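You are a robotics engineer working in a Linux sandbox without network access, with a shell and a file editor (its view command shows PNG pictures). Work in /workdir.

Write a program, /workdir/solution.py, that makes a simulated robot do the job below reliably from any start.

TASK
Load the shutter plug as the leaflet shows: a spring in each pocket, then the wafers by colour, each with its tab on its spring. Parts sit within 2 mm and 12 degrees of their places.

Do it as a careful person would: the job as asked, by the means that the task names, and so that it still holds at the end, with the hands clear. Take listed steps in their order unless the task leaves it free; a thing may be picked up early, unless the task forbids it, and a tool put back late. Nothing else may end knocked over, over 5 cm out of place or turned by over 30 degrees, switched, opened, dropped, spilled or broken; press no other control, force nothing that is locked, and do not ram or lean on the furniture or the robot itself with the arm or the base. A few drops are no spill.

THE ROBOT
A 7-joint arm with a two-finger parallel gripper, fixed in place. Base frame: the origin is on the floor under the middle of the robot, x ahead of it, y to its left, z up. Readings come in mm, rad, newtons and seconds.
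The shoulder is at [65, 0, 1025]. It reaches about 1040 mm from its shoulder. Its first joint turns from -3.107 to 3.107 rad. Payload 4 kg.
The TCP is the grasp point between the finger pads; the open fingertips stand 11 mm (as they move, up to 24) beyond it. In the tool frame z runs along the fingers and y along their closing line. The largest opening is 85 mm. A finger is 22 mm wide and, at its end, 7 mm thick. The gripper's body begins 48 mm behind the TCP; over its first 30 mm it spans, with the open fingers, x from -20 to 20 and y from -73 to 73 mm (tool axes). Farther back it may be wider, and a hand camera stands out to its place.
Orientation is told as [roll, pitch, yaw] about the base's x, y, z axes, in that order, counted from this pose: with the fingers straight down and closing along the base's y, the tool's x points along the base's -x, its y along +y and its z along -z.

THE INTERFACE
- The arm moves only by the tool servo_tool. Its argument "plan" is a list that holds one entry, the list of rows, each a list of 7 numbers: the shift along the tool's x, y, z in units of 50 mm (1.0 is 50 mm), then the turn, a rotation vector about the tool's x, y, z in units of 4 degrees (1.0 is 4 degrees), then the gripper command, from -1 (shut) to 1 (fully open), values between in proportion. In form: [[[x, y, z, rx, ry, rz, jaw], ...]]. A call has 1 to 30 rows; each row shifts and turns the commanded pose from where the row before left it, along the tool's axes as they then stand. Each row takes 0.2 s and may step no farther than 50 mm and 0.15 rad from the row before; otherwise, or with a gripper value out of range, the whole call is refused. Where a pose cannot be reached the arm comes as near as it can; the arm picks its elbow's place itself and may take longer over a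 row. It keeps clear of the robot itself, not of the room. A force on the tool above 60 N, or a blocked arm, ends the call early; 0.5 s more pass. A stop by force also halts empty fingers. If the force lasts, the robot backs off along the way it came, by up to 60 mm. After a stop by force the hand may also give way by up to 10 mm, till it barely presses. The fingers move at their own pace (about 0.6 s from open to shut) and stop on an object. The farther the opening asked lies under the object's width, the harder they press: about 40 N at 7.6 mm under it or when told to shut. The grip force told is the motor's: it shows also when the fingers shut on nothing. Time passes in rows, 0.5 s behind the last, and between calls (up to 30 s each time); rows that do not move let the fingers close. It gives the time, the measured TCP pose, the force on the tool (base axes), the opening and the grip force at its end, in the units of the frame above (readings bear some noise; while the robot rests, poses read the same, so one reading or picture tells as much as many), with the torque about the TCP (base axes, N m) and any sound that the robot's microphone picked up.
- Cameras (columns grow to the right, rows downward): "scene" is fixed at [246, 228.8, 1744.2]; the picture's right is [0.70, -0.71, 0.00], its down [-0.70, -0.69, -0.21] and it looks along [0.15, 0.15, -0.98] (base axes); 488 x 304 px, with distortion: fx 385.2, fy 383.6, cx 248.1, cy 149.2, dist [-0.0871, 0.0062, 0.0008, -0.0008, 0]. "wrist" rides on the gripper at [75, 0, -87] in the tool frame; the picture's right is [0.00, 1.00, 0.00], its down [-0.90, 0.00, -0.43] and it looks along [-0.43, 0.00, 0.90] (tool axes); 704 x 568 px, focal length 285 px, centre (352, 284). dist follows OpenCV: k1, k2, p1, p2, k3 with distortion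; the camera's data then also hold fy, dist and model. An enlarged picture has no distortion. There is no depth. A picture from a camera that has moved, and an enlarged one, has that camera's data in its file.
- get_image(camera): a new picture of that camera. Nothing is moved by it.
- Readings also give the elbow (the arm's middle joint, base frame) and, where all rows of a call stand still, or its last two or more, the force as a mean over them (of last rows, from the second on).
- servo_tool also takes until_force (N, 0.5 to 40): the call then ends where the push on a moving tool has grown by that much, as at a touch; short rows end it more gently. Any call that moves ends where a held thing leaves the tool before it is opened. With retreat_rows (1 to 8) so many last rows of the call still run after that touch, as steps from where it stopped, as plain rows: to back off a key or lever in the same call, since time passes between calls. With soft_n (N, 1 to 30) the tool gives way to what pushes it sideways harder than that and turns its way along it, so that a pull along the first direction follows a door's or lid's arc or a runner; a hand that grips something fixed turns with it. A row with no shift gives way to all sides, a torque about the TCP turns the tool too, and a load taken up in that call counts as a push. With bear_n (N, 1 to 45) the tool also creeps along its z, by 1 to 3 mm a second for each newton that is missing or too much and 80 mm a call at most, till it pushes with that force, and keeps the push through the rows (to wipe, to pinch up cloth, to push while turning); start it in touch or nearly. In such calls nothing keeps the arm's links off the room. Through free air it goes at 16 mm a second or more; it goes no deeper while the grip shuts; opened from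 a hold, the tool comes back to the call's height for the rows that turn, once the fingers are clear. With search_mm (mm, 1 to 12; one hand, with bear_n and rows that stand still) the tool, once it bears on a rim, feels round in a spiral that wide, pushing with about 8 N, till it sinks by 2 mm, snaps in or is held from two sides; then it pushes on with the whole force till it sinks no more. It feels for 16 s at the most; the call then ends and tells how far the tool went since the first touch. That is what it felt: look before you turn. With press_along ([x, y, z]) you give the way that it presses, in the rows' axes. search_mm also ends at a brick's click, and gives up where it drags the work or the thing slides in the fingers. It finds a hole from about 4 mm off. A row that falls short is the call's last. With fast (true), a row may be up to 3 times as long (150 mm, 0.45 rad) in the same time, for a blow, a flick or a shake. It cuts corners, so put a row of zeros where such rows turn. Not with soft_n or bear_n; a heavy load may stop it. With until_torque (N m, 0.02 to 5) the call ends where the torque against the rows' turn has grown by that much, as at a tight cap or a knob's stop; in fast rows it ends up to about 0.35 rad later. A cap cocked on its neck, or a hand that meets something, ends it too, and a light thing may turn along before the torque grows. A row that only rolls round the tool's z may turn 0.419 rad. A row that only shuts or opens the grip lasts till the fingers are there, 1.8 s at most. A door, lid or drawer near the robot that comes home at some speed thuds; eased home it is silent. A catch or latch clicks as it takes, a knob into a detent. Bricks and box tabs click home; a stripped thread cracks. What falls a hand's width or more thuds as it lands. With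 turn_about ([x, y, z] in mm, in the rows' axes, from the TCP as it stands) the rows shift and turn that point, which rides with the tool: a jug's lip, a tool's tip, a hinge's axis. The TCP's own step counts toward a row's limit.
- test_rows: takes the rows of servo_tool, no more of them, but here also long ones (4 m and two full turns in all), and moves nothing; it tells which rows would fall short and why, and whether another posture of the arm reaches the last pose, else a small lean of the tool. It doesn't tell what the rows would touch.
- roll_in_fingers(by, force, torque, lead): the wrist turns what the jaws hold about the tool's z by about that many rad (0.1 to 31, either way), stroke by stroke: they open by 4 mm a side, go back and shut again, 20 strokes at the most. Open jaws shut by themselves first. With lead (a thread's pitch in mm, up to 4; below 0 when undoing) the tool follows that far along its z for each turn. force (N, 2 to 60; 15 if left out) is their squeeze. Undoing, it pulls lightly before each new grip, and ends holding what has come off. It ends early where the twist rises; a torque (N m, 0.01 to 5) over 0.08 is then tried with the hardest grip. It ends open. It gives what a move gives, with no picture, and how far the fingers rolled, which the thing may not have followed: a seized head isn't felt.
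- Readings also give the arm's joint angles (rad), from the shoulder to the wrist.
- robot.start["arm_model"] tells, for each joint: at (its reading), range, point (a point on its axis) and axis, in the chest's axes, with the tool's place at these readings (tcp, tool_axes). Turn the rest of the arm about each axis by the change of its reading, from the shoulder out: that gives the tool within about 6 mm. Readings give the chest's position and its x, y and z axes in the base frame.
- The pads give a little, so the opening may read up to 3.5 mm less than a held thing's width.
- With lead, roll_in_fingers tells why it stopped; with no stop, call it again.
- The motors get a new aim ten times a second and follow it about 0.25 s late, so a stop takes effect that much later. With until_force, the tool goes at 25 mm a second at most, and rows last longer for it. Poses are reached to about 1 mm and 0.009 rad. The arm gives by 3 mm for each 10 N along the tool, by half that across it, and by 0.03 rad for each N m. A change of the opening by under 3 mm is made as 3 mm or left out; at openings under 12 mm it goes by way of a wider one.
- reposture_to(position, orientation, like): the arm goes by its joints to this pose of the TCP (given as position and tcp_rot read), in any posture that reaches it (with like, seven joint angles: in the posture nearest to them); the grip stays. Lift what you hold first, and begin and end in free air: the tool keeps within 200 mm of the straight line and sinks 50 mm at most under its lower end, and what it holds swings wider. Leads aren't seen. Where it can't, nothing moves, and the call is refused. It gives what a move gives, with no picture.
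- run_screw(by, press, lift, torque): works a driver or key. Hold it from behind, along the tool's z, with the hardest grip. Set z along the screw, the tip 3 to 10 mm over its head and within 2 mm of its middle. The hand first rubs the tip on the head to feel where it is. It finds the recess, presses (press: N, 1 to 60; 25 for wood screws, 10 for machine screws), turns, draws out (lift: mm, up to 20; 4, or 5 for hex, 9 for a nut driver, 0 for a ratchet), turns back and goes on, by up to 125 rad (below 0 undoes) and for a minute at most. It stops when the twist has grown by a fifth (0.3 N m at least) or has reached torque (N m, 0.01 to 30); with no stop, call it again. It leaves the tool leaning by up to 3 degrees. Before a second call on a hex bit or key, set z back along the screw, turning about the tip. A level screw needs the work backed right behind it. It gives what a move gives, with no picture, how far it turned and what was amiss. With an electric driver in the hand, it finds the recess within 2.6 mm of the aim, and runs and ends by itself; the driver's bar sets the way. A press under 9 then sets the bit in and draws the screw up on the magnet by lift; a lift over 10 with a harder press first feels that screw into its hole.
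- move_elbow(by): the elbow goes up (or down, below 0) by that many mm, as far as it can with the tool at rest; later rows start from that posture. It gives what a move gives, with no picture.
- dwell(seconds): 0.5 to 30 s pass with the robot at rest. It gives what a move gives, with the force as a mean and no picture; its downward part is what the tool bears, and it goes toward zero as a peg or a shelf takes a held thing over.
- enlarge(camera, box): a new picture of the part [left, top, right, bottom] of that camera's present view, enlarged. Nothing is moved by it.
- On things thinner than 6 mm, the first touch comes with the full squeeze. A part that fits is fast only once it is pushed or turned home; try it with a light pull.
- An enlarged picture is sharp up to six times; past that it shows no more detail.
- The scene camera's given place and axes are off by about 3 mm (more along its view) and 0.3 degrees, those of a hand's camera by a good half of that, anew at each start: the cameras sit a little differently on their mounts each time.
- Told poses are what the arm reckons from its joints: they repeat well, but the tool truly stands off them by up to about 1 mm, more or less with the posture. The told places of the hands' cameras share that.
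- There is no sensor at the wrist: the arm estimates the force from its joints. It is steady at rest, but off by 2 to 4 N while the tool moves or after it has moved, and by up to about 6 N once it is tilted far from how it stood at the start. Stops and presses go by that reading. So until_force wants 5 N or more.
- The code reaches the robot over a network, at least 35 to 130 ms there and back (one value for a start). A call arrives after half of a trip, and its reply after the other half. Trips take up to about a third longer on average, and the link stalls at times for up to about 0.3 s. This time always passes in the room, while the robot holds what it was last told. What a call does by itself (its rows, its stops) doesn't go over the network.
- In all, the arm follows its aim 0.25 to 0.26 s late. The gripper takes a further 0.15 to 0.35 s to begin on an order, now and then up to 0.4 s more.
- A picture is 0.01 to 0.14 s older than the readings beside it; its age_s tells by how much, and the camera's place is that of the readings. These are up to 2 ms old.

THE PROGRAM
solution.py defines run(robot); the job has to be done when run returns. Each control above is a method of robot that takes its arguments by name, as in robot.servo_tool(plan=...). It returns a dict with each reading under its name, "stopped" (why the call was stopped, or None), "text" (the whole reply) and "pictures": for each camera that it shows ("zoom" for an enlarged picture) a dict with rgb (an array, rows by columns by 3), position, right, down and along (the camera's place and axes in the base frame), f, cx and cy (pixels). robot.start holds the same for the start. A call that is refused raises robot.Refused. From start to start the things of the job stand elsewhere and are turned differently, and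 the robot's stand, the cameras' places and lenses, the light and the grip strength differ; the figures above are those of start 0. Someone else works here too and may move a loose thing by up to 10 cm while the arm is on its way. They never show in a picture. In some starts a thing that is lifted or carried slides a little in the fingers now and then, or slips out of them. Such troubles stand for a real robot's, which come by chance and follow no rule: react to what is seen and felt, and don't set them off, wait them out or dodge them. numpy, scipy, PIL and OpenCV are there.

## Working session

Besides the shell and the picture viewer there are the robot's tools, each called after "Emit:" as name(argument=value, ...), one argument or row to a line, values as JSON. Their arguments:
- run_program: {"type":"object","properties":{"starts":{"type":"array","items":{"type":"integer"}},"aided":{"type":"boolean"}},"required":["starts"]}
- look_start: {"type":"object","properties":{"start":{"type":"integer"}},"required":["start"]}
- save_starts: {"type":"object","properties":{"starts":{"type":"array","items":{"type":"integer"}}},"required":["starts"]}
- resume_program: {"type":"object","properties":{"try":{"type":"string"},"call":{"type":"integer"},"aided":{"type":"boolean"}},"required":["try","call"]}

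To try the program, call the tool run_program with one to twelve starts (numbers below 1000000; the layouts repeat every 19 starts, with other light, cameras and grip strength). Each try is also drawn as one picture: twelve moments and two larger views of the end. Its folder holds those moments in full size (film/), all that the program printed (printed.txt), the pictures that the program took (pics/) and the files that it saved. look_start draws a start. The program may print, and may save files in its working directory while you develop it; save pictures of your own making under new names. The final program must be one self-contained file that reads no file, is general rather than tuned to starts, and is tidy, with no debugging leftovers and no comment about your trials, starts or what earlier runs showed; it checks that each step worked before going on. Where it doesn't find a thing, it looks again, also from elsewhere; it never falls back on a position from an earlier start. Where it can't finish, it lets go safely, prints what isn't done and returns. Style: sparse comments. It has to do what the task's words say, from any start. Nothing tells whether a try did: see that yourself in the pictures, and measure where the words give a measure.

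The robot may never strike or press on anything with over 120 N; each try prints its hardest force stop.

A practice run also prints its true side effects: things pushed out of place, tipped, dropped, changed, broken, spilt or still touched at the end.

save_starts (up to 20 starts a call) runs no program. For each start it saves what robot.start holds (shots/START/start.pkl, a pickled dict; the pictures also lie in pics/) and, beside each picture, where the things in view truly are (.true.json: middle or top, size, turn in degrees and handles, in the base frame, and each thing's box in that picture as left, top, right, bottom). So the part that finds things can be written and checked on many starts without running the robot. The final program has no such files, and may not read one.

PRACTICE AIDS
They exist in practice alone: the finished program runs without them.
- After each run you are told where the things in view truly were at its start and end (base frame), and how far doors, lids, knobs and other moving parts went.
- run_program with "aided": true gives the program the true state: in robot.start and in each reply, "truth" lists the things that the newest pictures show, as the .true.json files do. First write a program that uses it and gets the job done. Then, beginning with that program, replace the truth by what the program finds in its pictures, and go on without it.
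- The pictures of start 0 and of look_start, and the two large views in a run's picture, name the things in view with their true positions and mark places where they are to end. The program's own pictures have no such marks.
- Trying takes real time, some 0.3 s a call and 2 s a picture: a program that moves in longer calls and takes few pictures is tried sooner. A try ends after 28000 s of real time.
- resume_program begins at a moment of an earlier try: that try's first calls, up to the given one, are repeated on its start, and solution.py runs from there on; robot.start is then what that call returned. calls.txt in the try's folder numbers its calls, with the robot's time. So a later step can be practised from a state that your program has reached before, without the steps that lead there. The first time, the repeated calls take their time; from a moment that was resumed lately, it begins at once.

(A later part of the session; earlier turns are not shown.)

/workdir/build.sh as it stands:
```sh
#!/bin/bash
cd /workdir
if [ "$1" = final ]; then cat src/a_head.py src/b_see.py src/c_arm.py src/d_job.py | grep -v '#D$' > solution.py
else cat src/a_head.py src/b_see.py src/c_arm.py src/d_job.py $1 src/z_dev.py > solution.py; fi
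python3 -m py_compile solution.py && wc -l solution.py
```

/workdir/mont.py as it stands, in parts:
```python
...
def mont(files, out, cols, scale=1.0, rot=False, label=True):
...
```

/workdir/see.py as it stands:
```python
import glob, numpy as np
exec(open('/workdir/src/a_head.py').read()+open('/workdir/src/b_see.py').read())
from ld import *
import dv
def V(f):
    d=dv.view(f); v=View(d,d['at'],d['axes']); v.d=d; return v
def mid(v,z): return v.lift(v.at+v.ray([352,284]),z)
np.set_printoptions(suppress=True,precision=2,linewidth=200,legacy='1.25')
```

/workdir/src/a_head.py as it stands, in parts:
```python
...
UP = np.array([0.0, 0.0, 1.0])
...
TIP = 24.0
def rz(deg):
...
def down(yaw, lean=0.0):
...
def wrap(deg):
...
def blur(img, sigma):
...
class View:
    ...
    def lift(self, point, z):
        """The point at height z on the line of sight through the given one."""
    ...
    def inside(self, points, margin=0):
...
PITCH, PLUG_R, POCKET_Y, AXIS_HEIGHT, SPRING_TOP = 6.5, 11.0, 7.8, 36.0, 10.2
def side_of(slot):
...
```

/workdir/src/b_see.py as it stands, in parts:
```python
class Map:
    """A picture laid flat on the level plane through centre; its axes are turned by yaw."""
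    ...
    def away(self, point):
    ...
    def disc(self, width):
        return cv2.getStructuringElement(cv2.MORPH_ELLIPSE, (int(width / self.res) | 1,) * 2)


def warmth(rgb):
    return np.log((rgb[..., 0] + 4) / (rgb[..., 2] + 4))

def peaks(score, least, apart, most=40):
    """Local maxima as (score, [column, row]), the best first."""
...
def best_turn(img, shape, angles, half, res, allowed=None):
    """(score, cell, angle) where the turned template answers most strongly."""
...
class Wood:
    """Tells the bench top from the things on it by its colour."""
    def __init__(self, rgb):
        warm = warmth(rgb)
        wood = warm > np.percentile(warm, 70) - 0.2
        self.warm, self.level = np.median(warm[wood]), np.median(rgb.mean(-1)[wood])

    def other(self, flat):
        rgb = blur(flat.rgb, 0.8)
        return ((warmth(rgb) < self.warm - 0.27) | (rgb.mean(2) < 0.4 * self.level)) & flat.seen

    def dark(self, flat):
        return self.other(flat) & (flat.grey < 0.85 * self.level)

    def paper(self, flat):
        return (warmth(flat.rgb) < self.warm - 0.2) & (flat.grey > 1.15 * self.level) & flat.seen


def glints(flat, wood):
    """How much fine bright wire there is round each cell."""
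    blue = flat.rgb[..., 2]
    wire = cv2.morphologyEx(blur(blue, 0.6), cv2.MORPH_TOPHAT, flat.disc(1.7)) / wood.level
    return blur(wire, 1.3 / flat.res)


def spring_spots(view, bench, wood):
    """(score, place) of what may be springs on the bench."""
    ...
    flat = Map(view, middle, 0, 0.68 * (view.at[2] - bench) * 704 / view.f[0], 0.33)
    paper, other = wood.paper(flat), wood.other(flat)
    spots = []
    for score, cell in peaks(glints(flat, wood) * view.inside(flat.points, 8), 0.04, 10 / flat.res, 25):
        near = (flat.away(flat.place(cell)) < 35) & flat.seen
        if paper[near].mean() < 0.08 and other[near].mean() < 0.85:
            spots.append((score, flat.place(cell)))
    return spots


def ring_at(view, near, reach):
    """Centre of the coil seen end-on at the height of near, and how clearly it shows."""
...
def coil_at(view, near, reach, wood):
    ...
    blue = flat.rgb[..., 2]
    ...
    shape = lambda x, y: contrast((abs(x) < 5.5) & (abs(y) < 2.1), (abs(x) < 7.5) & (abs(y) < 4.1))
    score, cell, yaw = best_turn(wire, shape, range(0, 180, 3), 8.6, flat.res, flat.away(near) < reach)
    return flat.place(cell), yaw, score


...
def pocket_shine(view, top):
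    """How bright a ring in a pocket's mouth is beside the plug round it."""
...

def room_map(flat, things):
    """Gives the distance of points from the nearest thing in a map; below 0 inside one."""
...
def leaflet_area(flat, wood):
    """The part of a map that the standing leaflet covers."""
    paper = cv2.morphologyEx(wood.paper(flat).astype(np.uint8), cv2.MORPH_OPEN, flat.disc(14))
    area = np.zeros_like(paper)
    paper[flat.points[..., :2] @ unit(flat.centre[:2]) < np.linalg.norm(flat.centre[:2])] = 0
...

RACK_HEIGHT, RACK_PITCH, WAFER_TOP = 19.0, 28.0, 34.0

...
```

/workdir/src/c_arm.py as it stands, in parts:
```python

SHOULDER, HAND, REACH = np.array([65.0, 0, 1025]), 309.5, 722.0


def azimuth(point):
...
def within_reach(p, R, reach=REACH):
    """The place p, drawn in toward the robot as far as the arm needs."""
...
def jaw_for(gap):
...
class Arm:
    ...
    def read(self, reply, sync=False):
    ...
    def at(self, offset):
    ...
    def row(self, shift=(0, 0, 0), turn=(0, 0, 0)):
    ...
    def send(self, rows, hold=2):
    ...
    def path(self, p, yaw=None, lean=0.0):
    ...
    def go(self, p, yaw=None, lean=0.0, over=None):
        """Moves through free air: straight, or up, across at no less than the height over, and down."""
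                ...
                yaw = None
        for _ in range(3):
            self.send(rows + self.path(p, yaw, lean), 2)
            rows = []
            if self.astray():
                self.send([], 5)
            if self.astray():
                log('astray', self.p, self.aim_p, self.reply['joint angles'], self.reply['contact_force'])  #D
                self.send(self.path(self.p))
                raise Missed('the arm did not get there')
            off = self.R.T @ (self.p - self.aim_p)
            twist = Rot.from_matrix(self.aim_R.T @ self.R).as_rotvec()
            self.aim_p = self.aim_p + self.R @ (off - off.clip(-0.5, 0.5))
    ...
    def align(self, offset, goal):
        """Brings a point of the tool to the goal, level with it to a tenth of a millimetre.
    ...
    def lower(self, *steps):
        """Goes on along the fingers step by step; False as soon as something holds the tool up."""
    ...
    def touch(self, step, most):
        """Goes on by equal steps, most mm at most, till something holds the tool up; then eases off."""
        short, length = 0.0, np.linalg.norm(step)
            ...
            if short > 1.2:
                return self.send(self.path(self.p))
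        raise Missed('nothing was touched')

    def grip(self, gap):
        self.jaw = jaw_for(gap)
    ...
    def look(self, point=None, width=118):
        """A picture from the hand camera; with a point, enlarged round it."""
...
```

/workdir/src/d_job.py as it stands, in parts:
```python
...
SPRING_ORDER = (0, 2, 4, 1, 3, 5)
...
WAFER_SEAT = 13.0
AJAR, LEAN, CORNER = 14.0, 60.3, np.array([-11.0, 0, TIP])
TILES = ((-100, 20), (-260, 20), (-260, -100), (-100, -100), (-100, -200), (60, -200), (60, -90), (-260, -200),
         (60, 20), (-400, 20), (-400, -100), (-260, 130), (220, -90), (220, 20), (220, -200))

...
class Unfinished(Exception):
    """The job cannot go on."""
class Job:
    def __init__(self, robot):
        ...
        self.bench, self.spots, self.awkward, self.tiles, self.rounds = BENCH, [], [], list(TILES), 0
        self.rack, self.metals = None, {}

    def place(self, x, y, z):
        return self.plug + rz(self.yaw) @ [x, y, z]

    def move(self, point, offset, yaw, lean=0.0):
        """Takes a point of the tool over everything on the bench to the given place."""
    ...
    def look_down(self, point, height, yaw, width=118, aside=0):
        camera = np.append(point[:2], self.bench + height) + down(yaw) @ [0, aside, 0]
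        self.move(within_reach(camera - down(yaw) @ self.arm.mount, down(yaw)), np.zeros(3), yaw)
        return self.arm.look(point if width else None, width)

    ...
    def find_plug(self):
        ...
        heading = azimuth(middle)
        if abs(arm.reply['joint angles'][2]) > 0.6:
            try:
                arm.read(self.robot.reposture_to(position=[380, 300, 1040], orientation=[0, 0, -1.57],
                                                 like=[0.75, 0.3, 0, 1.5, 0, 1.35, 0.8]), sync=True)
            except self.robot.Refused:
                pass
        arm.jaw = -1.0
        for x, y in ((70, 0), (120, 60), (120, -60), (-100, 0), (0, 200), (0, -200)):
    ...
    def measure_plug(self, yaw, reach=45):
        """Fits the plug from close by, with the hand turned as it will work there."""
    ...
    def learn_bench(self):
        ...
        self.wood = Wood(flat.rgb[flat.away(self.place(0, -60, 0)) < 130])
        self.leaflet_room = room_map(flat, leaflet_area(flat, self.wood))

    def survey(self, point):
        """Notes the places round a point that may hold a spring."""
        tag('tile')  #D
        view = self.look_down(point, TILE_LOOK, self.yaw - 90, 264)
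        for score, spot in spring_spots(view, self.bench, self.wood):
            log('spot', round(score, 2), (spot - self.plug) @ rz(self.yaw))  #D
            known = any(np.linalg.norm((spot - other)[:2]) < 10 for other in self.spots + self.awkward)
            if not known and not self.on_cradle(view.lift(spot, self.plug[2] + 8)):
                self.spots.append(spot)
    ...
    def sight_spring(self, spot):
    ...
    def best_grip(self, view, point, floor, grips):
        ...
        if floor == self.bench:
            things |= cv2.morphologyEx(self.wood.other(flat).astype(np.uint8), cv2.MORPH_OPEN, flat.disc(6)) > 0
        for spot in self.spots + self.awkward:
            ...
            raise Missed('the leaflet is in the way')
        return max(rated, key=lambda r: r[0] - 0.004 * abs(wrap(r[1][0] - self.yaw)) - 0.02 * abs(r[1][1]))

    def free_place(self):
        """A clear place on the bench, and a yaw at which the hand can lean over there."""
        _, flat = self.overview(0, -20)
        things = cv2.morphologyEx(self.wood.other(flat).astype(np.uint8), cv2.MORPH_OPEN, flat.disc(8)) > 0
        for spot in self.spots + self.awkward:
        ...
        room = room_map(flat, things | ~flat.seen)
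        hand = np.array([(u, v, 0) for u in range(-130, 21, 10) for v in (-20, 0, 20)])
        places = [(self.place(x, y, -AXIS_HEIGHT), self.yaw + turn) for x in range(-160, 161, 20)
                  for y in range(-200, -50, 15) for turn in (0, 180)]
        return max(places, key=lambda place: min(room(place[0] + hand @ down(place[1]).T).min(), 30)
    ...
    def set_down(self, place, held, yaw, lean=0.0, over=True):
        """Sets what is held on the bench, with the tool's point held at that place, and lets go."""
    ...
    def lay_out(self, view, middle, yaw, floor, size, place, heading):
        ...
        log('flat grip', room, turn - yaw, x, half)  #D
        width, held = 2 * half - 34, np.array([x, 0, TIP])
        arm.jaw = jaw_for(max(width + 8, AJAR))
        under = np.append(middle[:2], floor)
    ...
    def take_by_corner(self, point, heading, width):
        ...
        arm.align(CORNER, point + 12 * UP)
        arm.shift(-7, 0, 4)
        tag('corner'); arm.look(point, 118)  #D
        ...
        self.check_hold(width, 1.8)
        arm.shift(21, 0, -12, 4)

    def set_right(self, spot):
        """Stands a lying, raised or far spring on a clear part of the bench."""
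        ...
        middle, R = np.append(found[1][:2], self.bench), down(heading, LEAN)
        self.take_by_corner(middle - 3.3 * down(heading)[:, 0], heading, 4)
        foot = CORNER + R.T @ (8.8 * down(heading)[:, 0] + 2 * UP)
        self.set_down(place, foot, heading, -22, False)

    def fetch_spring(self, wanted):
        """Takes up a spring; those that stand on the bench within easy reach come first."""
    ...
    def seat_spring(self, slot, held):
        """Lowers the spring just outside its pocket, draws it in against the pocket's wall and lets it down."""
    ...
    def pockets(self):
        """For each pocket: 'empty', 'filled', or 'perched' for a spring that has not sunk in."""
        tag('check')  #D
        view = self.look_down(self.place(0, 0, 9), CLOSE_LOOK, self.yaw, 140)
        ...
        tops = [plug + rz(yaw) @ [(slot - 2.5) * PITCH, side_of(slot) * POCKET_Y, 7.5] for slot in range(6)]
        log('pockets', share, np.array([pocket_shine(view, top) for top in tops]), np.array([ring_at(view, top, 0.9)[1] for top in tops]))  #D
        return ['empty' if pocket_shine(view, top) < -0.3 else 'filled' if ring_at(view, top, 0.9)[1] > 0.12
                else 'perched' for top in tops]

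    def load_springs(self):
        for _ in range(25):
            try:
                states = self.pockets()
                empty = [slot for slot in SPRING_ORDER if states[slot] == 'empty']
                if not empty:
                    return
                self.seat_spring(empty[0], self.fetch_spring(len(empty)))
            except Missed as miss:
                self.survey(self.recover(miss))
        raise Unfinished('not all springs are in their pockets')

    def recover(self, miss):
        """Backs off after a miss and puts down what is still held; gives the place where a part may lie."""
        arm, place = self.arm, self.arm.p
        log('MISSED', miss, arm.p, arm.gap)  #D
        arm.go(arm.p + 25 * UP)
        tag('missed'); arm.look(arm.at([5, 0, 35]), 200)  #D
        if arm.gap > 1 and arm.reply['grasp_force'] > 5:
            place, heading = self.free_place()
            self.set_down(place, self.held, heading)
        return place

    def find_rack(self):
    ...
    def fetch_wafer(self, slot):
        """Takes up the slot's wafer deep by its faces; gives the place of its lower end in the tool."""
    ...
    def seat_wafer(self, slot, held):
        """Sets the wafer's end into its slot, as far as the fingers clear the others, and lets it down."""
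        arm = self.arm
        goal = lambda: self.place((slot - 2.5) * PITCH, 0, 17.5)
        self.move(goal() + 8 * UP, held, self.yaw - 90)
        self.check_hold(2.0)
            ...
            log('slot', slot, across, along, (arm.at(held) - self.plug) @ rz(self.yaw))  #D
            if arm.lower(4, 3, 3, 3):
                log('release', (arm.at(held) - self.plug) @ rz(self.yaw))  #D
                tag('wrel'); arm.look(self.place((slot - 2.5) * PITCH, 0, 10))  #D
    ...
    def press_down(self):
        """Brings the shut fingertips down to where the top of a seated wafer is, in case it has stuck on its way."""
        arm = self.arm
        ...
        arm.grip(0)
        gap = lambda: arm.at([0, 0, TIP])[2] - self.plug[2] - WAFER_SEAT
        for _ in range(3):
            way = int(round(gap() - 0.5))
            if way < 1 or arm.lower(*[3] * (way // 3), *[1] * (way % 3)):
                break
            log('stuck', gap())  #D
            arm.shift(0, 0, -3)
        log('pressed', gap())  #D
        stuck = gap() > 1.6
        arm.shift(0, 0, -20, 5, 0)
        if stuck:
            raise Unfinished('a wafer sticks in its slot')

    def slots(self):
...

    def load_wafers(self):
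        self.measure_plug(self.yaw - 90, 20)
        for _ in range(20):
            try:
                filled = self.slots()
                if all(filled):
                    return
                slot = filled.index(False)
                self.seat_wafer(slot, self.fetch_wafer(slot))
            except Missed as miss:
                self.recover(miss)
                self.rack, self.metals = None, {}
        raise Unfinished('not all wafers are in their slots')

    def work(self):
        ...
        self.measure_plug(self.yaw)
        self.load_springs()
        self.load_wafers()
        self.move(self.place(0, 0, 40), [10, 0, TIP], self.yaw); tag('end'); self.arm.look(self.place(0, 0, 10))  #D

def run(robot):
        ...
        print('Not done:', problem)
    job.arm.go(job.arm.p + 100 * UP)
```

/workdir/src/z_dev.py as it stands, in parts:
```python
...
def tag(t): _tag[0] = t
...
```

```bash
cd /workdir && cp -r src src_026 && python3 - <<'E'
import re
def sub(path, old, new, n=1):
    s=open(path).read(); assert s.count(old)>=1, (path, old); open(path,'w').write(s.replace(old,new) if n==0 else s.replace(old,new,n))
B,C,D='src/b_see.py','src/c_arm.py','src/d_job.py'
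# wood with the picture's own exposure
sub(B,'''        warm = warmth(rgb)
        wood = warm > np.percentile(warm, 70) - 0.2
        self.warm, self.level = np.median(warm[wood]), np.median(rgb.mean(-1)[wood])

    def other(self, flat):
        rgb = blur(flat.rgb, 0.8)
        return ((warmth(rgb) < self.warm - 0.27) | (rgb.mean(2) < 0.4 * self.level)) & flat.seen

    def dark(self, flat):
        return self.other(flat) & (flat.grey < 0.85 * self.level)

    def paper(self, flat):
        return (warmth(flat.rgb) < self.warm - 0.2) & (flat.grey > 1.15 * self.level) & flat.seen
''','''        warm = warmth(rgb)
        wood = warm > np.percentile(warm, 70) - 0.2
        self.warm, self.grey = np.median(warm[wood]), np.median(rgb.mean(-1)[wood])

    def level(self, flat):
        """The bench's brightness in this picture."""
        wood = (abs(warmth(flat.rgb) - self.warm) < 0.15) & (flat.grey > 0.5 * self.grey) & flat.seen
        return np.median(flat.grey[wood]) if wood.mean() > 0.03 else self.grey

    def other(self, flat):
        rgb = blur(flat.rgb, 0.8)
        return ((warmth(rgb) < self.warm - 0.27) | (rgb.mean(2) < 0.4 * self.level(flat))) & flat.seen

    def dark(self, flat):
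        return self.other(flat) & (flat.grey < 0.85 * self.level(flat))

    def paper(self, flat):
        paper = (warmth(flat.rgb) < self.warm - 0.2) & (flat.grey > 1.15 * self.level(flat)) & flat.seen
        return flat.wider_than(paper, 13)
''')
sub(B,'''(int(width / self.res) | 1,) * 2)
''','''(int(width / self.res) | 1,) * 2)

    def wider_than(self, mask, width):
        return cv2.morphologyEx(mask.astype(np.uint8), cv2.MORPH_OPEN, self.disc(width)) > 0
''')
sub(B,'''def glints(flat, wood):
    """How much fine bright wire there is round each cell."""
    blue = flat.rgb[..., 2]
    wire = cv2.morphologyEx(blur(blue, 0.6), cv2.MORPH_TOPHAT, flat.disc(1.7)) / wood.level
    return blur(wire, 1.3 / flat.res)
''','''def wire(flat, wood):
    """How much each cell stands out as fine bright wire."""
    return cv2.morphologyEx(blur(flat.rgb[..., 2], 0.6), cv2.MORPH_TOPHAT, flat.disc(1.7)) / wood.grey
''')
sub(B,'''    paper, other = wood.paper(flat), wood.other(flat)
    spots = []
    for score, cell in peaks(glints(flat, wood) * view.inside(flat.points, 8), 0.04, 10 / flat.res, 25):
        near = (flat.away(flat.place(cell)) < 35) & flat.seen
        if paper[near].mean() < 0.08 and other[near].mean() < 0.85:
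            spots.append((score, flat.place(cell)))
    return spots
''','''    glints, paper = blur(wire(flat, wood), 1.3 / flat.res) * view.inside(flat.points, 8), wood.paper(flat)
    spots = [(score, flat.place(cell)) for score, cell in peaks(glints, 0.04, 10 / flat.res, 25)]
    return [(score, spot) for score, spot in spots if paper[(flat.away(spot) < 35) & flat.seen].mean() < 0.08]
''')
sub(B,'''    blue = flat.rgb[..., 2]
    wire = np.minimum(cv2.morphologyEx(blur(blue, 0.6), cv2.MORPH_TOPHAT, flat.disc(1.7)) / wood.level, 0.2)
''','')
sub(B,'''best_turn(wire, shape, range(0, 180, 3), 8.6, flat.res, flat.away(near) < reach)''','''best_turn(wire(flat, wood).clip(0, 0.2), shape, range(0, 180, 3), 8.6, flat.res,
                                 flat.away(near) < reach)''')
sub(B,'''    paper = cv2.morphologyEx(wood.paper(flat).astype(np.uint8), cv2.MORPH_OPEN, flat.disc(14))
''','''    paper = wood.paper(flat).astype(np.uint8)
''')
sub(B,'''RACK_HEIGHT, RACK_PITCH''','''def front_edge(flat, wood):
    """The y, in the map's axes, at which the bench ends toward the robot."""
    bench = (flat.seen & ~wood.other(flat)).sum(1) > 0.45 * flat.seen.sum(1)
    off = np.nonzero(~bench[:int(flat.mid[1])])[0]
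    return ((off.max() if len(off) else 0) - flat.mid[1]) * flat.res


RACK_HEIGHT, RACK_PITCH''')
sub(B,'''def room_map(''','''def pocket_states(view, tops):
    """For each pocket: 'empty', 'filled', or 'perched' for a spring that has not sunk in."""
    rings = [ring_at(view, top, 3) for top in tops]
    offsets = np.array([ring - top for (ring, _), top in zip(rings, tops)])
    seen = np.array([clear > 0.17 for _, clear in rings])
    shift = np.median(offsets[seen], axis=0) if seen.sum() > 2 else np.zeros(3)
    log('pockets', np.array([pocket_shine(view, top + shift) for top in tops]), np.array([r[1] for r in rings]), np.linalg.norm(offsets - shift, axis=1))  #D
    return ['empty' if pocket_shine(view, top + shift) < -0.3 else 'filled' if np.linalg.norm(off - shift) < 1.3
            else 'perched' for top, off in zip(tops, offsets)]


def room_map(''')
# arm
sub(C,'''                self.send(self.path(self.p))
                raise Missed''','''                if np.linalg.norm(self.reply['contact_force']) > 10:
                    self.send(self.path(self.p))
                self.read(self.reply, sync=True)
                raise Missed''')
sub(C,'''till something holds the tool up; then eases off."""''','''till something holds the tool up; it stays in light touch."""''')
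sub(C,'''                return self.send(self.path(self.p))
''','''                return self.send([self.row(-np.round(np.multiply(step, (short - 1.2) / length)))])
''')
sub(C,'''    def grip(self, gap):''','''    def unwind(self):
        """Brings the elbow back up if it has swung to the side."""
        if abs(self.reply['joint angles'][2]) > 0.7:
            self.go(within_reach(np.append(self.p[:2], max(self.p[2], READY[2])), self.R))
            try:
                self.read(self.robot.reposture_to(position=READY, orientation=[0, 0, -1.57],
                                                  like=[0.75, 0.3, 0, 1.5, 0, 1.35, 0.8]), sync=True)
            except self.robot.Refused:
                pass

    def grip(self, gap):''')
sub(C,'''309.5, 722.0
''','''309.5, 722.0
NEAREST, READY = 275.0, [380, 300, 1040]
''')
# job
sub(D,'''        if abs(arm.reply['joint angles'][2]) > 0.6:
            try:
                arm.read(self.robot.reposture_to(position=[380, 300, 1040], orientation=[0, 0, -1.57],
                                                 like=[0.75, 0.3, 0, 1.5, 0, 1.35, 0.8]), sync=True)
            except self.robot.Refused:
                pass
''','''        arm.unwind()
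''')
sub(D,'''        self.move(within_reach(camera - down(yaw) @ self.arm.mount, down(yaw)), np.zeros(3), yaw)
''','''        tool, out = camera - down(yaw) @ self.arm.mount, rz(self.yaw)[:, 1]
        tool += max(NEAREST - (tool - SHOULDER) @ out, 0) * out
        self.move(within_reach(tool, down(yaw)), np.zeros(3), yaw)
''')
sub(D,'''leaflet_area(flat, self.wood))
''','''leaflet_area(flat, self.wood))
        self.front = front_edge(flat, self.wood)
        log('front', self.front)  #D

    def on_bench(self, point):
        return (point - self.plug) @ rz(self.yaw)[:, 1] > self.front + 8 and self.leaflet_room(point)[0] > 0
''')
sub(D,'''            if not known and not self.on_cradle''','''            if not known and self.on_bench(spot) and not self.on_cradle''')
sub(D,'''(-100, -200), (60, -200), (60, -90), (-260, -200),''','''(-100, -170), (60, -170), (60, -90), (-260, -170),''')
sub(D,'''(220, 20), (220, -200))''','''(220, 20), (220, -170))''')
sub(D,'''things |= cv2.morphologyEx(self.wood.other(flat).astype(np.uint8), cv2.MORPH_OPEN, flat.disc(6)) > 0''','''things |= flat.wider_than(self.wood.other(flat), 6)''')
sub(D,'''things = cv2.morphologyEx(self.wood.other(flat).astype(np.uint8), cv2.MORPH_OPEN, flat.disc(8)) > 0''','''things = flat.wider_than(self.wood.other(flat), 8)''')
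sub(D,'''r[0] - 0.004 * abs(wrap(r[1][0] - self.yaw)) - 0.02 * abs(r[1][1]))''','''r[0] - 0.004 * abs(wrap(r[1][0] - self.yaw)) - 0.02 * abs(r[1][1])
                   + 0.4 * r[1][2])''')
sub(D,'range(-130, 21, 10)','range(-170, 21, 10)')
sub(D,'14.0, 60.3,','14.0, 68.2,')
sub(D,'arm.shift(-7, 0, 4)','arm.shift(-8, 0, 3)')
sub(D,'arm.shift(21, 0, -12, 4)','arm.shift(25, 0, -10, 4)')
sub(D,'middle - 3.3 * down','middle - 0.8 * down')
sub(D,'(8.8 * down(heading)','(6.3 * down(heading)')
sub(D,'heading, -22, False','heading, -13, False')
sub(D,'''        log('pockets', share, np.array([pocket_shine(view, top) for top in tops]), np.array([ring_at(view, top, 0.9)[1] for top in tops]))  #D
        return ['empty' if pocket_shine(view, top) < -0.3 else 'filled' if ring_at(view, top, 0.9)[1] > 0.12
                else 'perched' for top in tops]
''','''        log('joints', self.arm.reply['joint angles'], share)  #D
        return pocket_states(view, tops)
''')
sub(D,'''        """For each pocket: 'empty', 'filled', or 'perched' for a spring that has not sunk in."""
''','')
sub(D,'''    def load_springs(self):
        for _ in range(25):
            try:
                states = self.pockets()
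                empty = [slot for slot in SPRING_ORDER if states[slot] == 'empty']
                if not empty:
                    return
                self.seat_spring(empty[0], self.fetch_spring(len(empty)))
            except Missed as miss:
                self.survey(self.recover(miss))
        raise Unfinished('not all springs are in their pockets')

    def recover(self, miss):
        """Backs off after a miss and puts down what is still held; gives the place where a part may lie."""
        arm, place = self.arm, self.arm.p
        log('MISSED', miss, arm.p, arm.gap)  #D
        arm.go(arm.p + 25 * UP)
        tag('missed'); arm.look(arm.at([5, 0, 35]), 200)  #D
        if arm.gap > 1 and arm.reply['grasp_force'] > 5:
            place, heading = self.free_place()
            self.set_down(place, self.held, heading)
        return place
''','''    def reseat_spring(self, slot):
        """Feels for a spring that stands out of its pocket and, if there is one, puts it in anew."""
        arm, offset = self.arm, np.array([7.5, 0, TIP])
        mouth = self.place((slot - 2.5) * PITCH, side_of(slot) * POCKET_Y, PLUG_R + 0.7)
        arm.jaw = jaw_for(AJAR)
        self.move(mouth + 16 * UP, offset, self.yaw)
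        arm.align(offset, mouth + 12 * UP)
        arm.lower(6, 3, 3)
        self.held = offset + [0, 0, 7]
        arm.grip(0)
        arm.shift(0, 0, -15, 5, 0)
        log('perched', slot, arm.gap)  #D
        if arm.gap > 2:
            self.seat_spring(slot, self.held)
        else:
            self.felt.add(slot)

    def next_spring(self):
        """Loads one more spring; False when all are in."""
        states = self.pockets()
        empty = [slot for slot in SPRING_ORDER if states[slot] == 'empty']
        perched = [slot for slot in SPRING_ORDER if states[slot] == 'perched' and slot not in self.felt]
        if perched:
            self.reseat_spring(perched[0])
        elif empty:
            self.felt.discard(empty[0])
            self.seat_spring(empty[0], self.fetch_spring(len(empty)))
        return bool(perched or empty)

    def repeat(self, step, after_miss, what):
        """Repeats a step till it finds nothing left to do."""
        misses = 0
        while misses < 14 and self.arm.reply['t'] < 3000:
            try:
                if self.missed:
                    after_miss(self.recover())
                if not step():
                    return
            except Missed as miss:
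                print('Trying again:', miss)
                log('MISSED', miss, self.arm.p, self.arm.gap, self.arm.reply['joint angles'])  #D
                misses, self.missed = misses + 1, True
        raise Unfinished(f'not all {what} are in')

    def recover(self):
        """Backs off after a miss and puts down what is still held; gives the place where a part may lie."""
        arm, place = self.arm, self.arm.p
        self.missed = False
        arm.go(arm.p + 25 * UP)
        tag('missed'); arm.look(arm.at([5, 0, 35]), 200)  #D
        if arm.gap > 1 and arm.reply['grasp_force'] > 5:
            place, heading = self.free_place()
            self.set_down(place, self.held, heading)
        arm.unwind()
        return place
''')
sub(D,'''        self.rack, self.metals = None, {}

    def place''','''        self.rack, self.metals = None, {}
        self.held, self.missed, self.felt = np.array([0, 0, TIP + 4]), False, set()
        self.lowest = PLUG_R + 1

    def place''')
sub(D,'''        width, held = 2 * half - 34, np.array([x, 0, TIP])
''','''        width = 2 * half - 34
        held = self.held = np.array([x, 0, TIP])
''')
sub(D,'''        goal = lambda: self.place((slot - 2.5) * PITCH, 0, 17.5)
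''','''        goal = lambda: self.place((slot - 2.5) * PITCH, -0.3 * side_of(slot), 17.5)
        tips = lambda: arm.at([0, 0, TIP])[2] - self.plug[2]
''')
sub(D,'''            if arm.lower(4, 3, 3, 3):
''','''            if arm.lower(4, 3, 3) and arm.lower(2, round(tips() - 2.3 - self.lowest)) or tips() < self.lowest + 0.8:
''')
sub(D,'''        gap = lambda: arm.at([0, 0, TIP])[2] - self.plug[2] - WAFER_SEAT
        for _ in range(3):
            way = int(round(gap() - 0.5))
            if way < 1 or arm.lower(*[3] * (way // 3), *[1] * (way % 3)):
                break
            log('stuck', gap())  #D
            arm.shift(0, 0, -3)
        log('pressed', gap())  #D
        stuck = gap() > 1.6
        arm.shift(0, 0, -20, 5, 0)
        if stuck:
            raise Unfinished('a wafer sticks in its slot')
''','''        for _ in range(3):
            arm.touch((0, 0, 2), 22)
            top = arm.at([0, 0, TIP])[2] - self.plug[2]
            log('pressed', top - WAFER_SEAT)  #D
            if top < WAFER_SEAT + 2.2:
                self.lowest = top
                return arm.shift(0, 0, -20, 5, 0)
            log('stuck', top)  #D
            arm.shift(0, 0, -4)
        raise Unfinished('a wafer sticks in its slot')
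''')
sub(D,'''Brings the shut fingertips down to where the top of a seated wafer is, in case it has stuck on its way."""''','''Brings the shut fingertips down on the wafer: that frees it if it has stuck, and tells its height."""''')
sub(D,'''    def load_wafers(self):
        self.measure_plug(self.yaw - 90, 20)
        for _ in range(20):
            try:
                filled = self.slots()
                if all(filled):
                    return
                slot = filled.index(False)
                self.seat_wafer(slot, self.fetch_wafer(slot))
            except Missed as miss:
                self.recover(miss)
                self.rack, self.metals = None, {}
        raise Unfinished('not all wafers are in their slots')
''','''    def next_wafer(self):
        """Loads one more wafer; False when all are in."""
        filled = self.slots()
        if not all(filled):
            slot = filled.index(False)
            self.seat_wafer(slot, self.fetch_wafer(slot))
        return not all(filled)

    def forget_rack(self, place):
        self.rack, self.metals = None, {}
''')
sub(D,'''        self.load_springs()
        self.load_wafers()
''','''        self.repeat(self.next_spring, self.survey, 'springs')
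        self.measure_plug(self.yaw - 90, 20)
        self.repeat(self.next_wafer, self.forget_rack, 'wafers')
''')
sub(D,'''    job.arm.go(job.arm.p + 100 * UP)
''','''    try:
        job.arm.go(job.arm.p + 100 * UP)
    except Missed:
        pass
''')
E
cat > /tmp/t3.py <<'E'
def log(*a): pass
from see import *
import see; see.log=log
import re
for d in sorted(glob.glob('runs/02[46]_start*')):
    L=open(d+'/log.txt').read()
    m=re.findall(r'fit \(array\(\[(.*?)\]\), (.*?),',L)[1]; plug=np.array(eval(m[0])); yaw=float(m[1])
    v=V(sorted(glob.glob(d+'/v*_over.png'))[0])
    flat=Map(v,plug-36*UP,yaw,(420,260),1.5)
    wood=Wood(flat.rgb[flat.away(plug+rz(yaw)@[0,-60,0])<130]); room=room_map(flat,leaflet_area(flat,wood)); front=front_edge(flat,wood)
    print(d[5:],'front',front,'plug room',room(plug)[0].round())
    for f in sorted(glob.glob(d+'/v*_tile.png'))[:16]:
        view=V(f); sp=spring_spots(view,plug[2]-36,wood); out=''
        for s,p in sp:
            q=(p-plug)@rz(yaw); l=(view.lift(p,plug[2]+8)-plug)@rz(yaw)
            if q[1]>front+8 and room(p)[0]>0 and not (abs(l[0]-6.5)<35.5 and abs(l[1])<18): out+=f' {s:.2f}({q[0]:.0f},{q[1]:.0f})'
        if out: print('   ',f[-12:-9],out)
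E
python3 -c "exec(open('/tmp/t3.py').read())"
```

```text
024_start0 front -259.5 plug room 125.0
    007  0.25(-87,19) 0.25(-76,55) 0.24(-175,-5) 0.22(-185,35)
    024  0.25(-228,53) 0.24(-279,43)
024_start10 front -259.5 plug room 68.0
    007  0.19(-175,5) 0.19(-64,-56)
    017  0.24(-241,-95) 0.23(-201,-111)
    026  0.24(-68,-119) 0.19(-138,-118)
    042  0.16(-209,-251)
    046  0.08(145,-1)
    052  0.12(194,2) 0.07(136,-0) 0.04(161,1) 0.04(252,5)
    060  0.16(15,59)
024_start12 front -259.5 plug room 104.0
    007  0.16(-177,5) 0.07(-144,-61)
    016  0.16(-317,-30)
    021  0.24(-259,-105) 0.24(-222,-106)
    030  0.19(-124,-98)
    035  0.08(-103,-251)
    041  0.06(156,-95) 0.05(130,-105)
    048  0.09(12,38)
    053  0.07(147,-96) 0.05(122,-105) 0.05(179,-89)
    058  0.05(133,-251)
    061  0.11(9,35) 0.06(11,45)
024_start2 front -259.5 plug room 137.0
    007  0.26(-122,20) 0.23(-174,54)
    017  0.29(-249,-88) 0.26(-229,-85)
    026  0.26(-125,-85) 0.21(-158,-72)
    042  0.07(145,56)
    048  0.07(161,45) 0.05(217,22) 0.05(189,34) 0.04(272,-7) 0.04(244,11)
    056  0.23(-162,-66) 0.04(-25,2)
024_start4 front -259.5 plug room 63.0
    007  0.24(-197,-19)
    012  0.25(-228,-63) 0.25(-216,-4)
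    021  0.28(-187,-109)
    026  0.27(-33,-91) 0.25(-153,-93)
024_start7 front -259.5 plug room 52.0
    007  0.19(-84,-54)
    013  0.21(-244,-107) 0.20(-175,-86) 0.20(-207,-113)
    026  0.23(-75,-101) 0.21(-33,-75) 0.06(-3,-156)
026_start10 front -259.5 plug room 68.0
    007  0.20(-64,-56) 0.19(-175,6)
    015  0.22(-201,-112) 0.22(-241,-96)
    021  0.22(-137,-117) 0.09(-241,-91)
    027  0.25(-68,-119)
    056  0.08(144,-1)
    062  0.11(194,1) 0.06(135,-0) 0.04(224,-4) 0.04(252,5)
026_start11 front -259.5 plug room 136.0
    015  0.26(-65,24) 0.23(-159,-62) 0.22(-68,-45) 0.20(-197,-60) 0.19(-146,48)
    028  0.24(-253,28)
    034  0.15(-77,-240)
    039  0.16(131,-174) 0.10(40,-239)
026_start13 front -259.5 plug room 129.0
    007  0.27(-92,-51) 0.19(-214,-56)
    014  0.21(-240,-58)
    018  0.30(-240,-98)
    022  0.29(-98,-122) 0.25(-138,-104)
026_start14 front -259.5 plug room 137.0
    007  0.25(-110,-55) 0.23(-87,-40) 0.22(-180,16) 0.18(-155,70) 0.05(-215,-62)
    021  0.22(-266,-57) 0.13(-223,-54) 0.08(-219,-63)
    029  0.12(-218,-55)
    042  0.08(19,-129)
    049  0.10(-91,-244)
026_start16 front -259.5 plug room 158.0
    007  0.30(-99,34) 0.26(-139,26) 0.20(-70,24)
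    015  0.32(-257,20) 0.24(-252,-19)
    023  0.34(-63,-121)
    040  0.26(-79,-251)
    044  0.17(41,-251)
026_start2 front -259.5 plug room 136.0
    007  0.23(-122,20) 0.23(-174,54)
    015  0.28(-248,-88) 0.26(-229,-85)
    022  0.27(-125,-85) 0.23(-158,-73)
026_start5 front -259.5 plug room 99.0
    007  0.29(-57,-7) 0.20(-183,60) 0.19(-124,51) 0.19(-187,23) 0.19(-154,28)
    015  0.24(-222,-60) 0.24(-184,22) 0.20(-181,60)
026_start8 front -259.5 plug room 98.0
    007  0.17(-173,15)
    009  0.17(-313,-56) 0.17(-170,16)
    013  0.22(-187,-115)
    017  0.23(-66,-177) 0.22(-58,-148)
    021  0.26(-66,-168)
    025  0.21(27,-174) 0.06(73,-137)
```

```bash
cd /workdir && cat > /tmp/t4.py <<'E'
from see import *
import re
ims=[]
for d in ['runs/026_start11','runs/024_start7','runs/026_start16']:
    L=open(d+'/log.txt').read()
    m=re.findall(r'fit \(array\(\[(.*?)\]\), (.*?),',L)[1]; plug=np.array(eval(m[0])); yaw=float(m[1])
    v=V(sorted(glob.glob(d+'/v*_over.png'))[0])
    flat=Map(v,plug-36*UP,yaw,(420,330),1.5)
    wood=Wood(flat.rgb[flat.away(plug+rz(yaw)@[0,-60,0])<130])
    print(((flat.seen&~wood.other(flat)).sum(1)/flat.seen.sum(1))[30:80:3], (np.arange(30,80,3)-flat.mid[1])*1.5)
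    ims+=[flat.rgb[...,::-1].astype(np.uint8),np.dstack([wood.other(flat)]*3).astype(np.uint8)*255]
mont(ims,'/tmp/a.png',2)
E
python3 -c "exec(open('/tmp/t4.py').read())"
```

```text
[0.6  0.63 0.65 0.65 0.66 0.68 0.69 0.7  0.71 0.72 0.73 0.74 0.79 0.87 0.9  0.91 0.91] [-285.  -280.5 -276.  -271.5 -267.  -262.5 -258.  -253.5 -249.  -244.5 -240.  -235.5 -231.  -226.5 -222.  -217.5 -213. ]
[0.64 0.65 0.67 0.67 0.66 0.66 0.65 0.65 0.65 0.65 0.65 0.65 0.81 0.88 0.9  0.9  0.91] [-285.  -280.5 -276.  -271.5 -267.  -262.5 -258.  -253.5 -249.  -244.5 -240.  -235.5 -231.  -226.5 -222.  -217.5 -213. ]
[0.56 0.59 0.59 0.59 0.62 0.63 0.64 0.65 0.66 0.65 0.63 0.64 0.72 0.85 0.88 0.9  0.91] [-285.  -280.5 -276.  -271.5 -267.  -262.5 -258.  -253.5 -249.  -244.5 -240.  -235.5 -231.  -226.5 -222.  -217.5 -213. ]<string>:10: RuntimeWarning: invalid value encountered in divide
```

View /tmp/a.png

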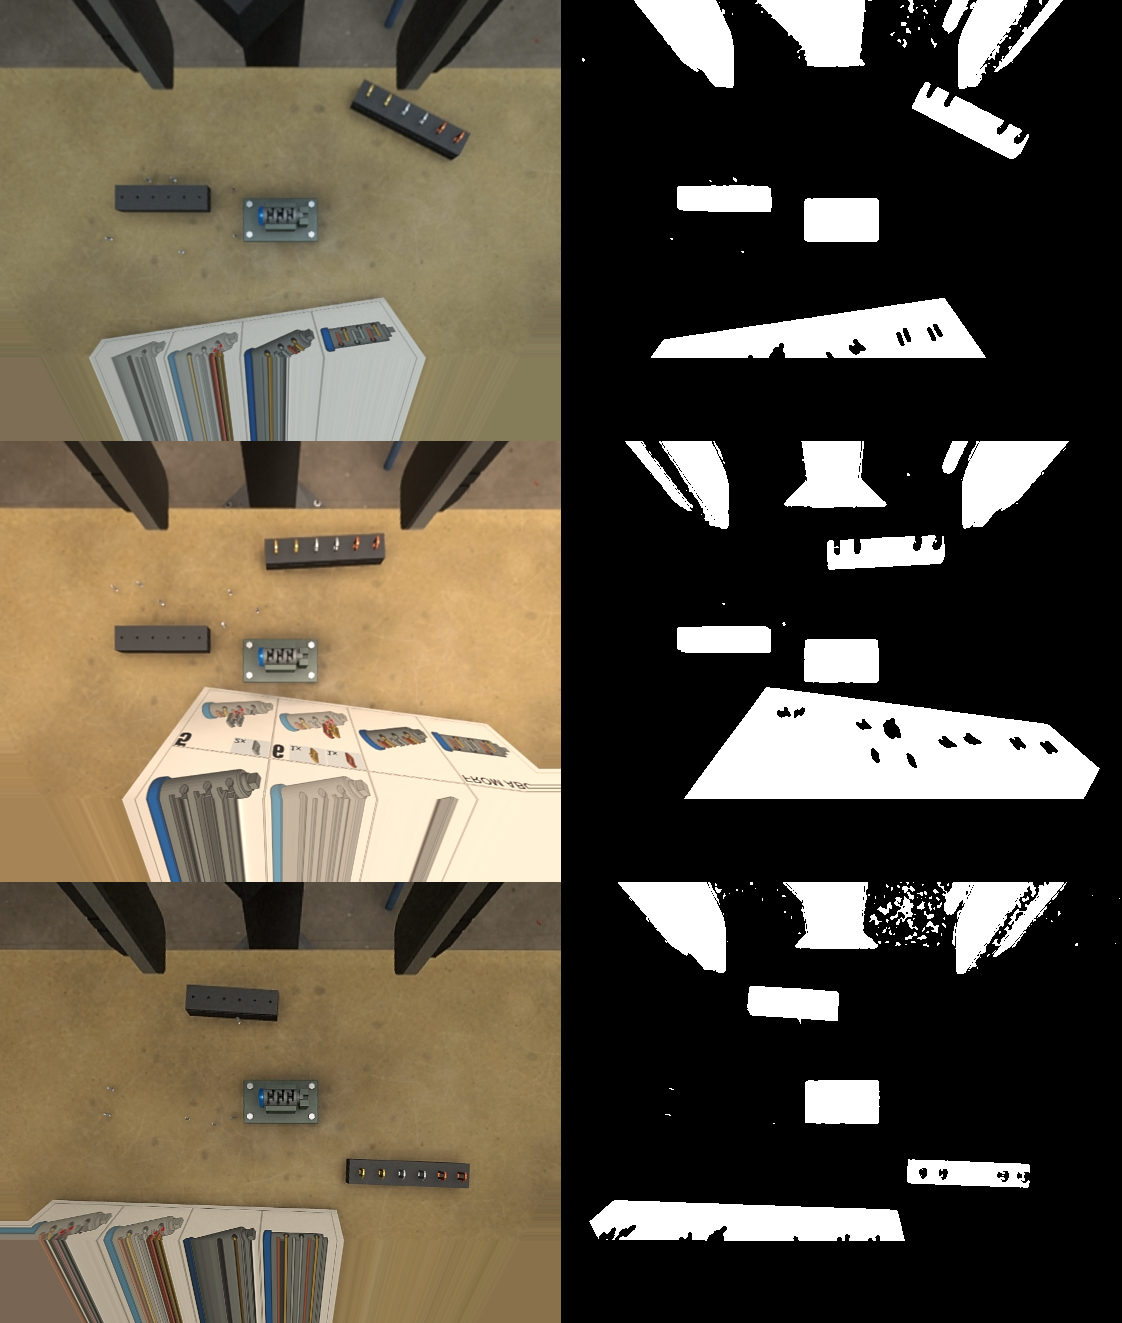

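```bash
cd /workdir && python3 - <<'E'
def sub(path, old, new):
    s=open(path).read(); assert s.count(old)==1, (path, old); open(path,'w').write(s.replace(old,new))
B,C,D='src/b_see.py','src/c_arm.py','src/d_job.py'
sub(B,'''def front_edge(flat, wood):
    """The y, in the map's axes, at which the bench ends toward the robot."""
    bench = (flat.seen & ~wood.other(flat)).sum(1) > 0.45 * flat.seen.sum(1)
    off = np.nonzero(~bench[:int(flat.mid[1])])[0]
    return ((off.max() if len(off) else 0) - flat.mid[1]) * flat.res
''','''def front_edge(flat):
    """The y, in the map's axes, at which the bench ends toward the robot."""
    rows = np.percentile(flat.grey[:int(flat.mid[1])], 70, axis=1)
    return (gaussian_filter1d(rows, 1.5, order=1).argmax() - flat.mid[1]) * flat.res
''')
sub(D,'front_edge(flat, self.wood)','front_edge(flat)')
sub(D,'for y in range(-200, -50, 15)','for y in np.arange(self.front + 45, -50, 15)')
E
sed -i 's/front_edge(flat,wood)/front_edge(flat)/' /tmp/t3.py; python3 -c "exec(open('/tmp/t3.py').read())" | grep front
cat > src/x_lie.py <<'E'

def work(self):
    a = self.arm
    self.find_plug(); self.learn_bench(); self.measure_plug(self.yaw)
    for rep in range(5):
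        try:
            held = self.fetch_spring(6)
            keep = self.spots
            p, _ = self.free_place(); self.spots = []
            self.move(p + 7 * UP, held, self.yaw + 40 * rep, 40); a.grip(14); a.shift(0, 0, -20, 5)
            self.survey(p); near = sorted(self.spots, key=lambda s: np.linalg.norm(s - p)); self.spots = []
            self.set_right(near[0])
            log('RESULT', self.sight_spring(self.spots[0])[1:])
        except Missed as m:
            log('MISSED', m); tag('missed'); a.look(a.at([5, 0, 35]), 200); a.grip(14); a.shift(0, 0, -20, 5)
        self.spots = self.spots[:1] + keep
Job.work = work
E
./build.sh src/x_lie.py
```

```text
024_start0 front -228.0 plug room 125.0
024_start10 front -231.0 plug room 68.0
024_start12 front -231.0 plug room 104.0
024_start2 front -228.0 plug room 137.0
024_start4 front -229.5 plug room 63.0
024_start7 front -229.5 plug room 52.0
026_start10 front -229.5 plug room 68.0
026_start11 front -229.5 plug room 136.0
026_start13 front -229.5 plug room 129.0
026_start14 front -229.5 plug room 137.0
026_start16 front -228.0 plug room 158.0
026_start2 front -228.0 plug room 136.0
026_start5 front -229.5 plug room 99.0
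026_start8 front -228.0 plug room 98.0
1212 solution.py
```

Emit:
run_program(
  starts=[10,14,16,1],
)

```text
start 10: the program ran to its end; ended at 254 s after 132 calls; force stops 0; side effects: none; picture: runs/027_start10/film.png
truly, at the start (base frame, mm): brass wafer middle [593.0, 293.0, 763.0], turned -42.0 degrees; spring holder middle [354.0, 488.0, 750.0], turned -45.0 degrees
truly, at the end (base frame, mm): wafer spring middle [256.0, 492.0, 746.0], turned 28.0 degrees; wafer spring middle [429.0, 447.0, 742.0], turned 1.0 degrees; wafer spring middle [272.0, 453.0, 746.0], turned 58.0 degrees; wafer spring middle [570.0, 303.0, 742.0], turned -94.0 degrees; spring holder middle [354.0, 488.0, 750.0], turned -45.0 degrees; shutter plug middle [495.0, 389.0, 776.0], turned -45.0 degrees; leaflet middle [597.0, 523.0, 873.0], turned -48.0 degrees

start 14: the program ran to its end; ended at 466 s after 257 calls; force stops 0; side effects: none; picture: runs/027_start14/film.png
truly, at the start (base frame, mm): brass wafer middle [379.0, 256.0, 763.0], turned -29.0 degrees; spring holder middle [319.0, 456.0, 750.0], turned -45.0 degrees; shutter plug middle [460.0, 354.0, 776.0], turned -45.0 degrees; wafer holder middle [440.0, 221.0, 749.0], turned -29.0 degrees
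truly, at the end (base frame, mm): wafer spring middle [231.0, 501.0, 746.0], turned -148.0 degrees; copper wafer middle [502.0, 188.0, 763.0], turned -29.0 degrees; wafer spring middle [260.0, 467.0, 742.0], turned -24.0 degrees; brass wafer middle [404.0, 243.0, 763.0], turned -29.0 degrees; wafer spring middle [348.0, 330.0, 746.0], turned 88.0 degrees; steel wafer middle [453.0, 215.0, 763.0], turned -29.0 degrees; steel wafer middle [428.0, 229.0, 763.0], turned -29.0 degrees; wafer spring middle [370.0, 388.0, 746.0], turned 149.0 degrees; copper wafer middle [477.0, 202.0, 763.0], turned -29.0 degrees; wafer spring middle [398.0, 275.0, 742.0], turned 88.0 degrees; brass wafer middle [379.0, 256.0, 763.0], turned -29.0 degrees; shutter plug middle [460.0, 354.0, 776.0], turned -45.0 degrees; wafer holder middle [440.0, 221.0, 749.0], turned -29.0 degrees; spring holder middle [319.0, 456.0, 750.0], turned -45.0 degrees; leaflet middle [584.0, 556.0, 873.0], turned -43.0 degrees

start 16: the program ran to its end; ended at 252 s after 134 calls; force stops 0; side effects: none; picture: runs/027_start16/film.png
truly, at the start (base frame, mm): wafer spring middle [291.0, 619.0, 746.0], turned 119.0 degrees; copper wafer middle [715.0, 322.0, 763.0], turned -43.0 degrees; wafer spring middle [268.0, 589.0, 746.0], turned 127.0 degrees; brass wafer middle [634.0, 398.0, 763.0], turned -43.0 degrees; steel wafer middle [674.0, 360.0, 763.0], turned -43.0 degrees; steel wafer middle [654.0, 379.0, 763.0], turned -43.0 degrees; copper wafer middle [695.0, 341.0, 763.0], turned -43.0 degrees; brass wafer middle [613.0, 417.0, 763.0], turned -43.0 degrees; shutter plug middle [460.0, 424.0, 776.0], turned -45.0 degrees; spring holder middle [309.0, 372.0, 750.0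], turned -41.0 degrees; wafer holder middle [663.0, 369.0, 749.0], turned -43.0 degrees; leaflet middle [543.0, 692.0, 873.0], turned -43.0 degrees
truly, at the end (base frame, mm): wafer spring middle [291.0, 619.0, 746.0], turned 119.0 degrees; wafer spring middle [268.0, 589.0, 746.0], turned 127.0 degrees; brass wafer middle [634.0, 398.0, 763.0], turned -43.0 degrees; wafer spring middle [330.0, 383.0, 746.0], turned -168.0 degrees; steel wafer middle [674.0, 360.0, 763.0], turned -43.0 degrees; wafer spring middle [418.0, 406.0, 742.0], turned -38.0 degrees; steel wafer middle [654.0, 379.0, 763.0], turned -43.0 degrees; wafer spring middle [577.0, 306.0, 742.0], turned 71.0 degrees; wafer spring middle [425.0, 492.0, 742.0], turned -137.0 degrees; brass wafer middle [613.0, 417.0, 763.0], turned -43.0 degrees; shutter plug middle [460.0, 424.0, 776.0], turned -45.0 degrees; spring holder middle [309.0, 372.0, 750.0], turned -41.0 degrees; leaflet middle [543.0, 692.0, 873.0], turned -43.0 degrees; wafer holder middle [663.0, 369.0, 749.0], turned -43.0 degrees

start 1: the program ran to its end; ended at 378 s after 205 calls; force stops 0; side effects: none; picture: runs/027_start1/film.png
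truly, at the start (base frame, mm): brass wafer middle [490.0, 280.0, 763.0], turned -65.0 degrees; steel wafer middle [514.0, 229.0, 763.0], turned -65.0 degrees; steel wafer middle [502.0, 254.0, 763.0], turned -65.0 degrees; brass wafer middle [478.0, 305.0, 763.0], turned -65.0 degrees; spring holder middle [318.0, 523.0, 750.0], turned -45.0 degrees; shutter plug middle [460.0, 424.0, 776.0], turned -45.0 degrees; wafer holder middle [507.0, 241.0, 749.0], turned -65.0 degrees
truly, at the end (base frame, mm): wafer spring middle [461.0, 321.0, 742.0], turned 91.0 degrees; wafer spring middle [379.0, 397.0, 746.0], turned -85.0 degrees; shutter plug middle [460.0, 424.0, 776.0], turned -45.0 degrees; spring holder middle [318.0, 523.0, 750.0], turned -45.0 degrees
```

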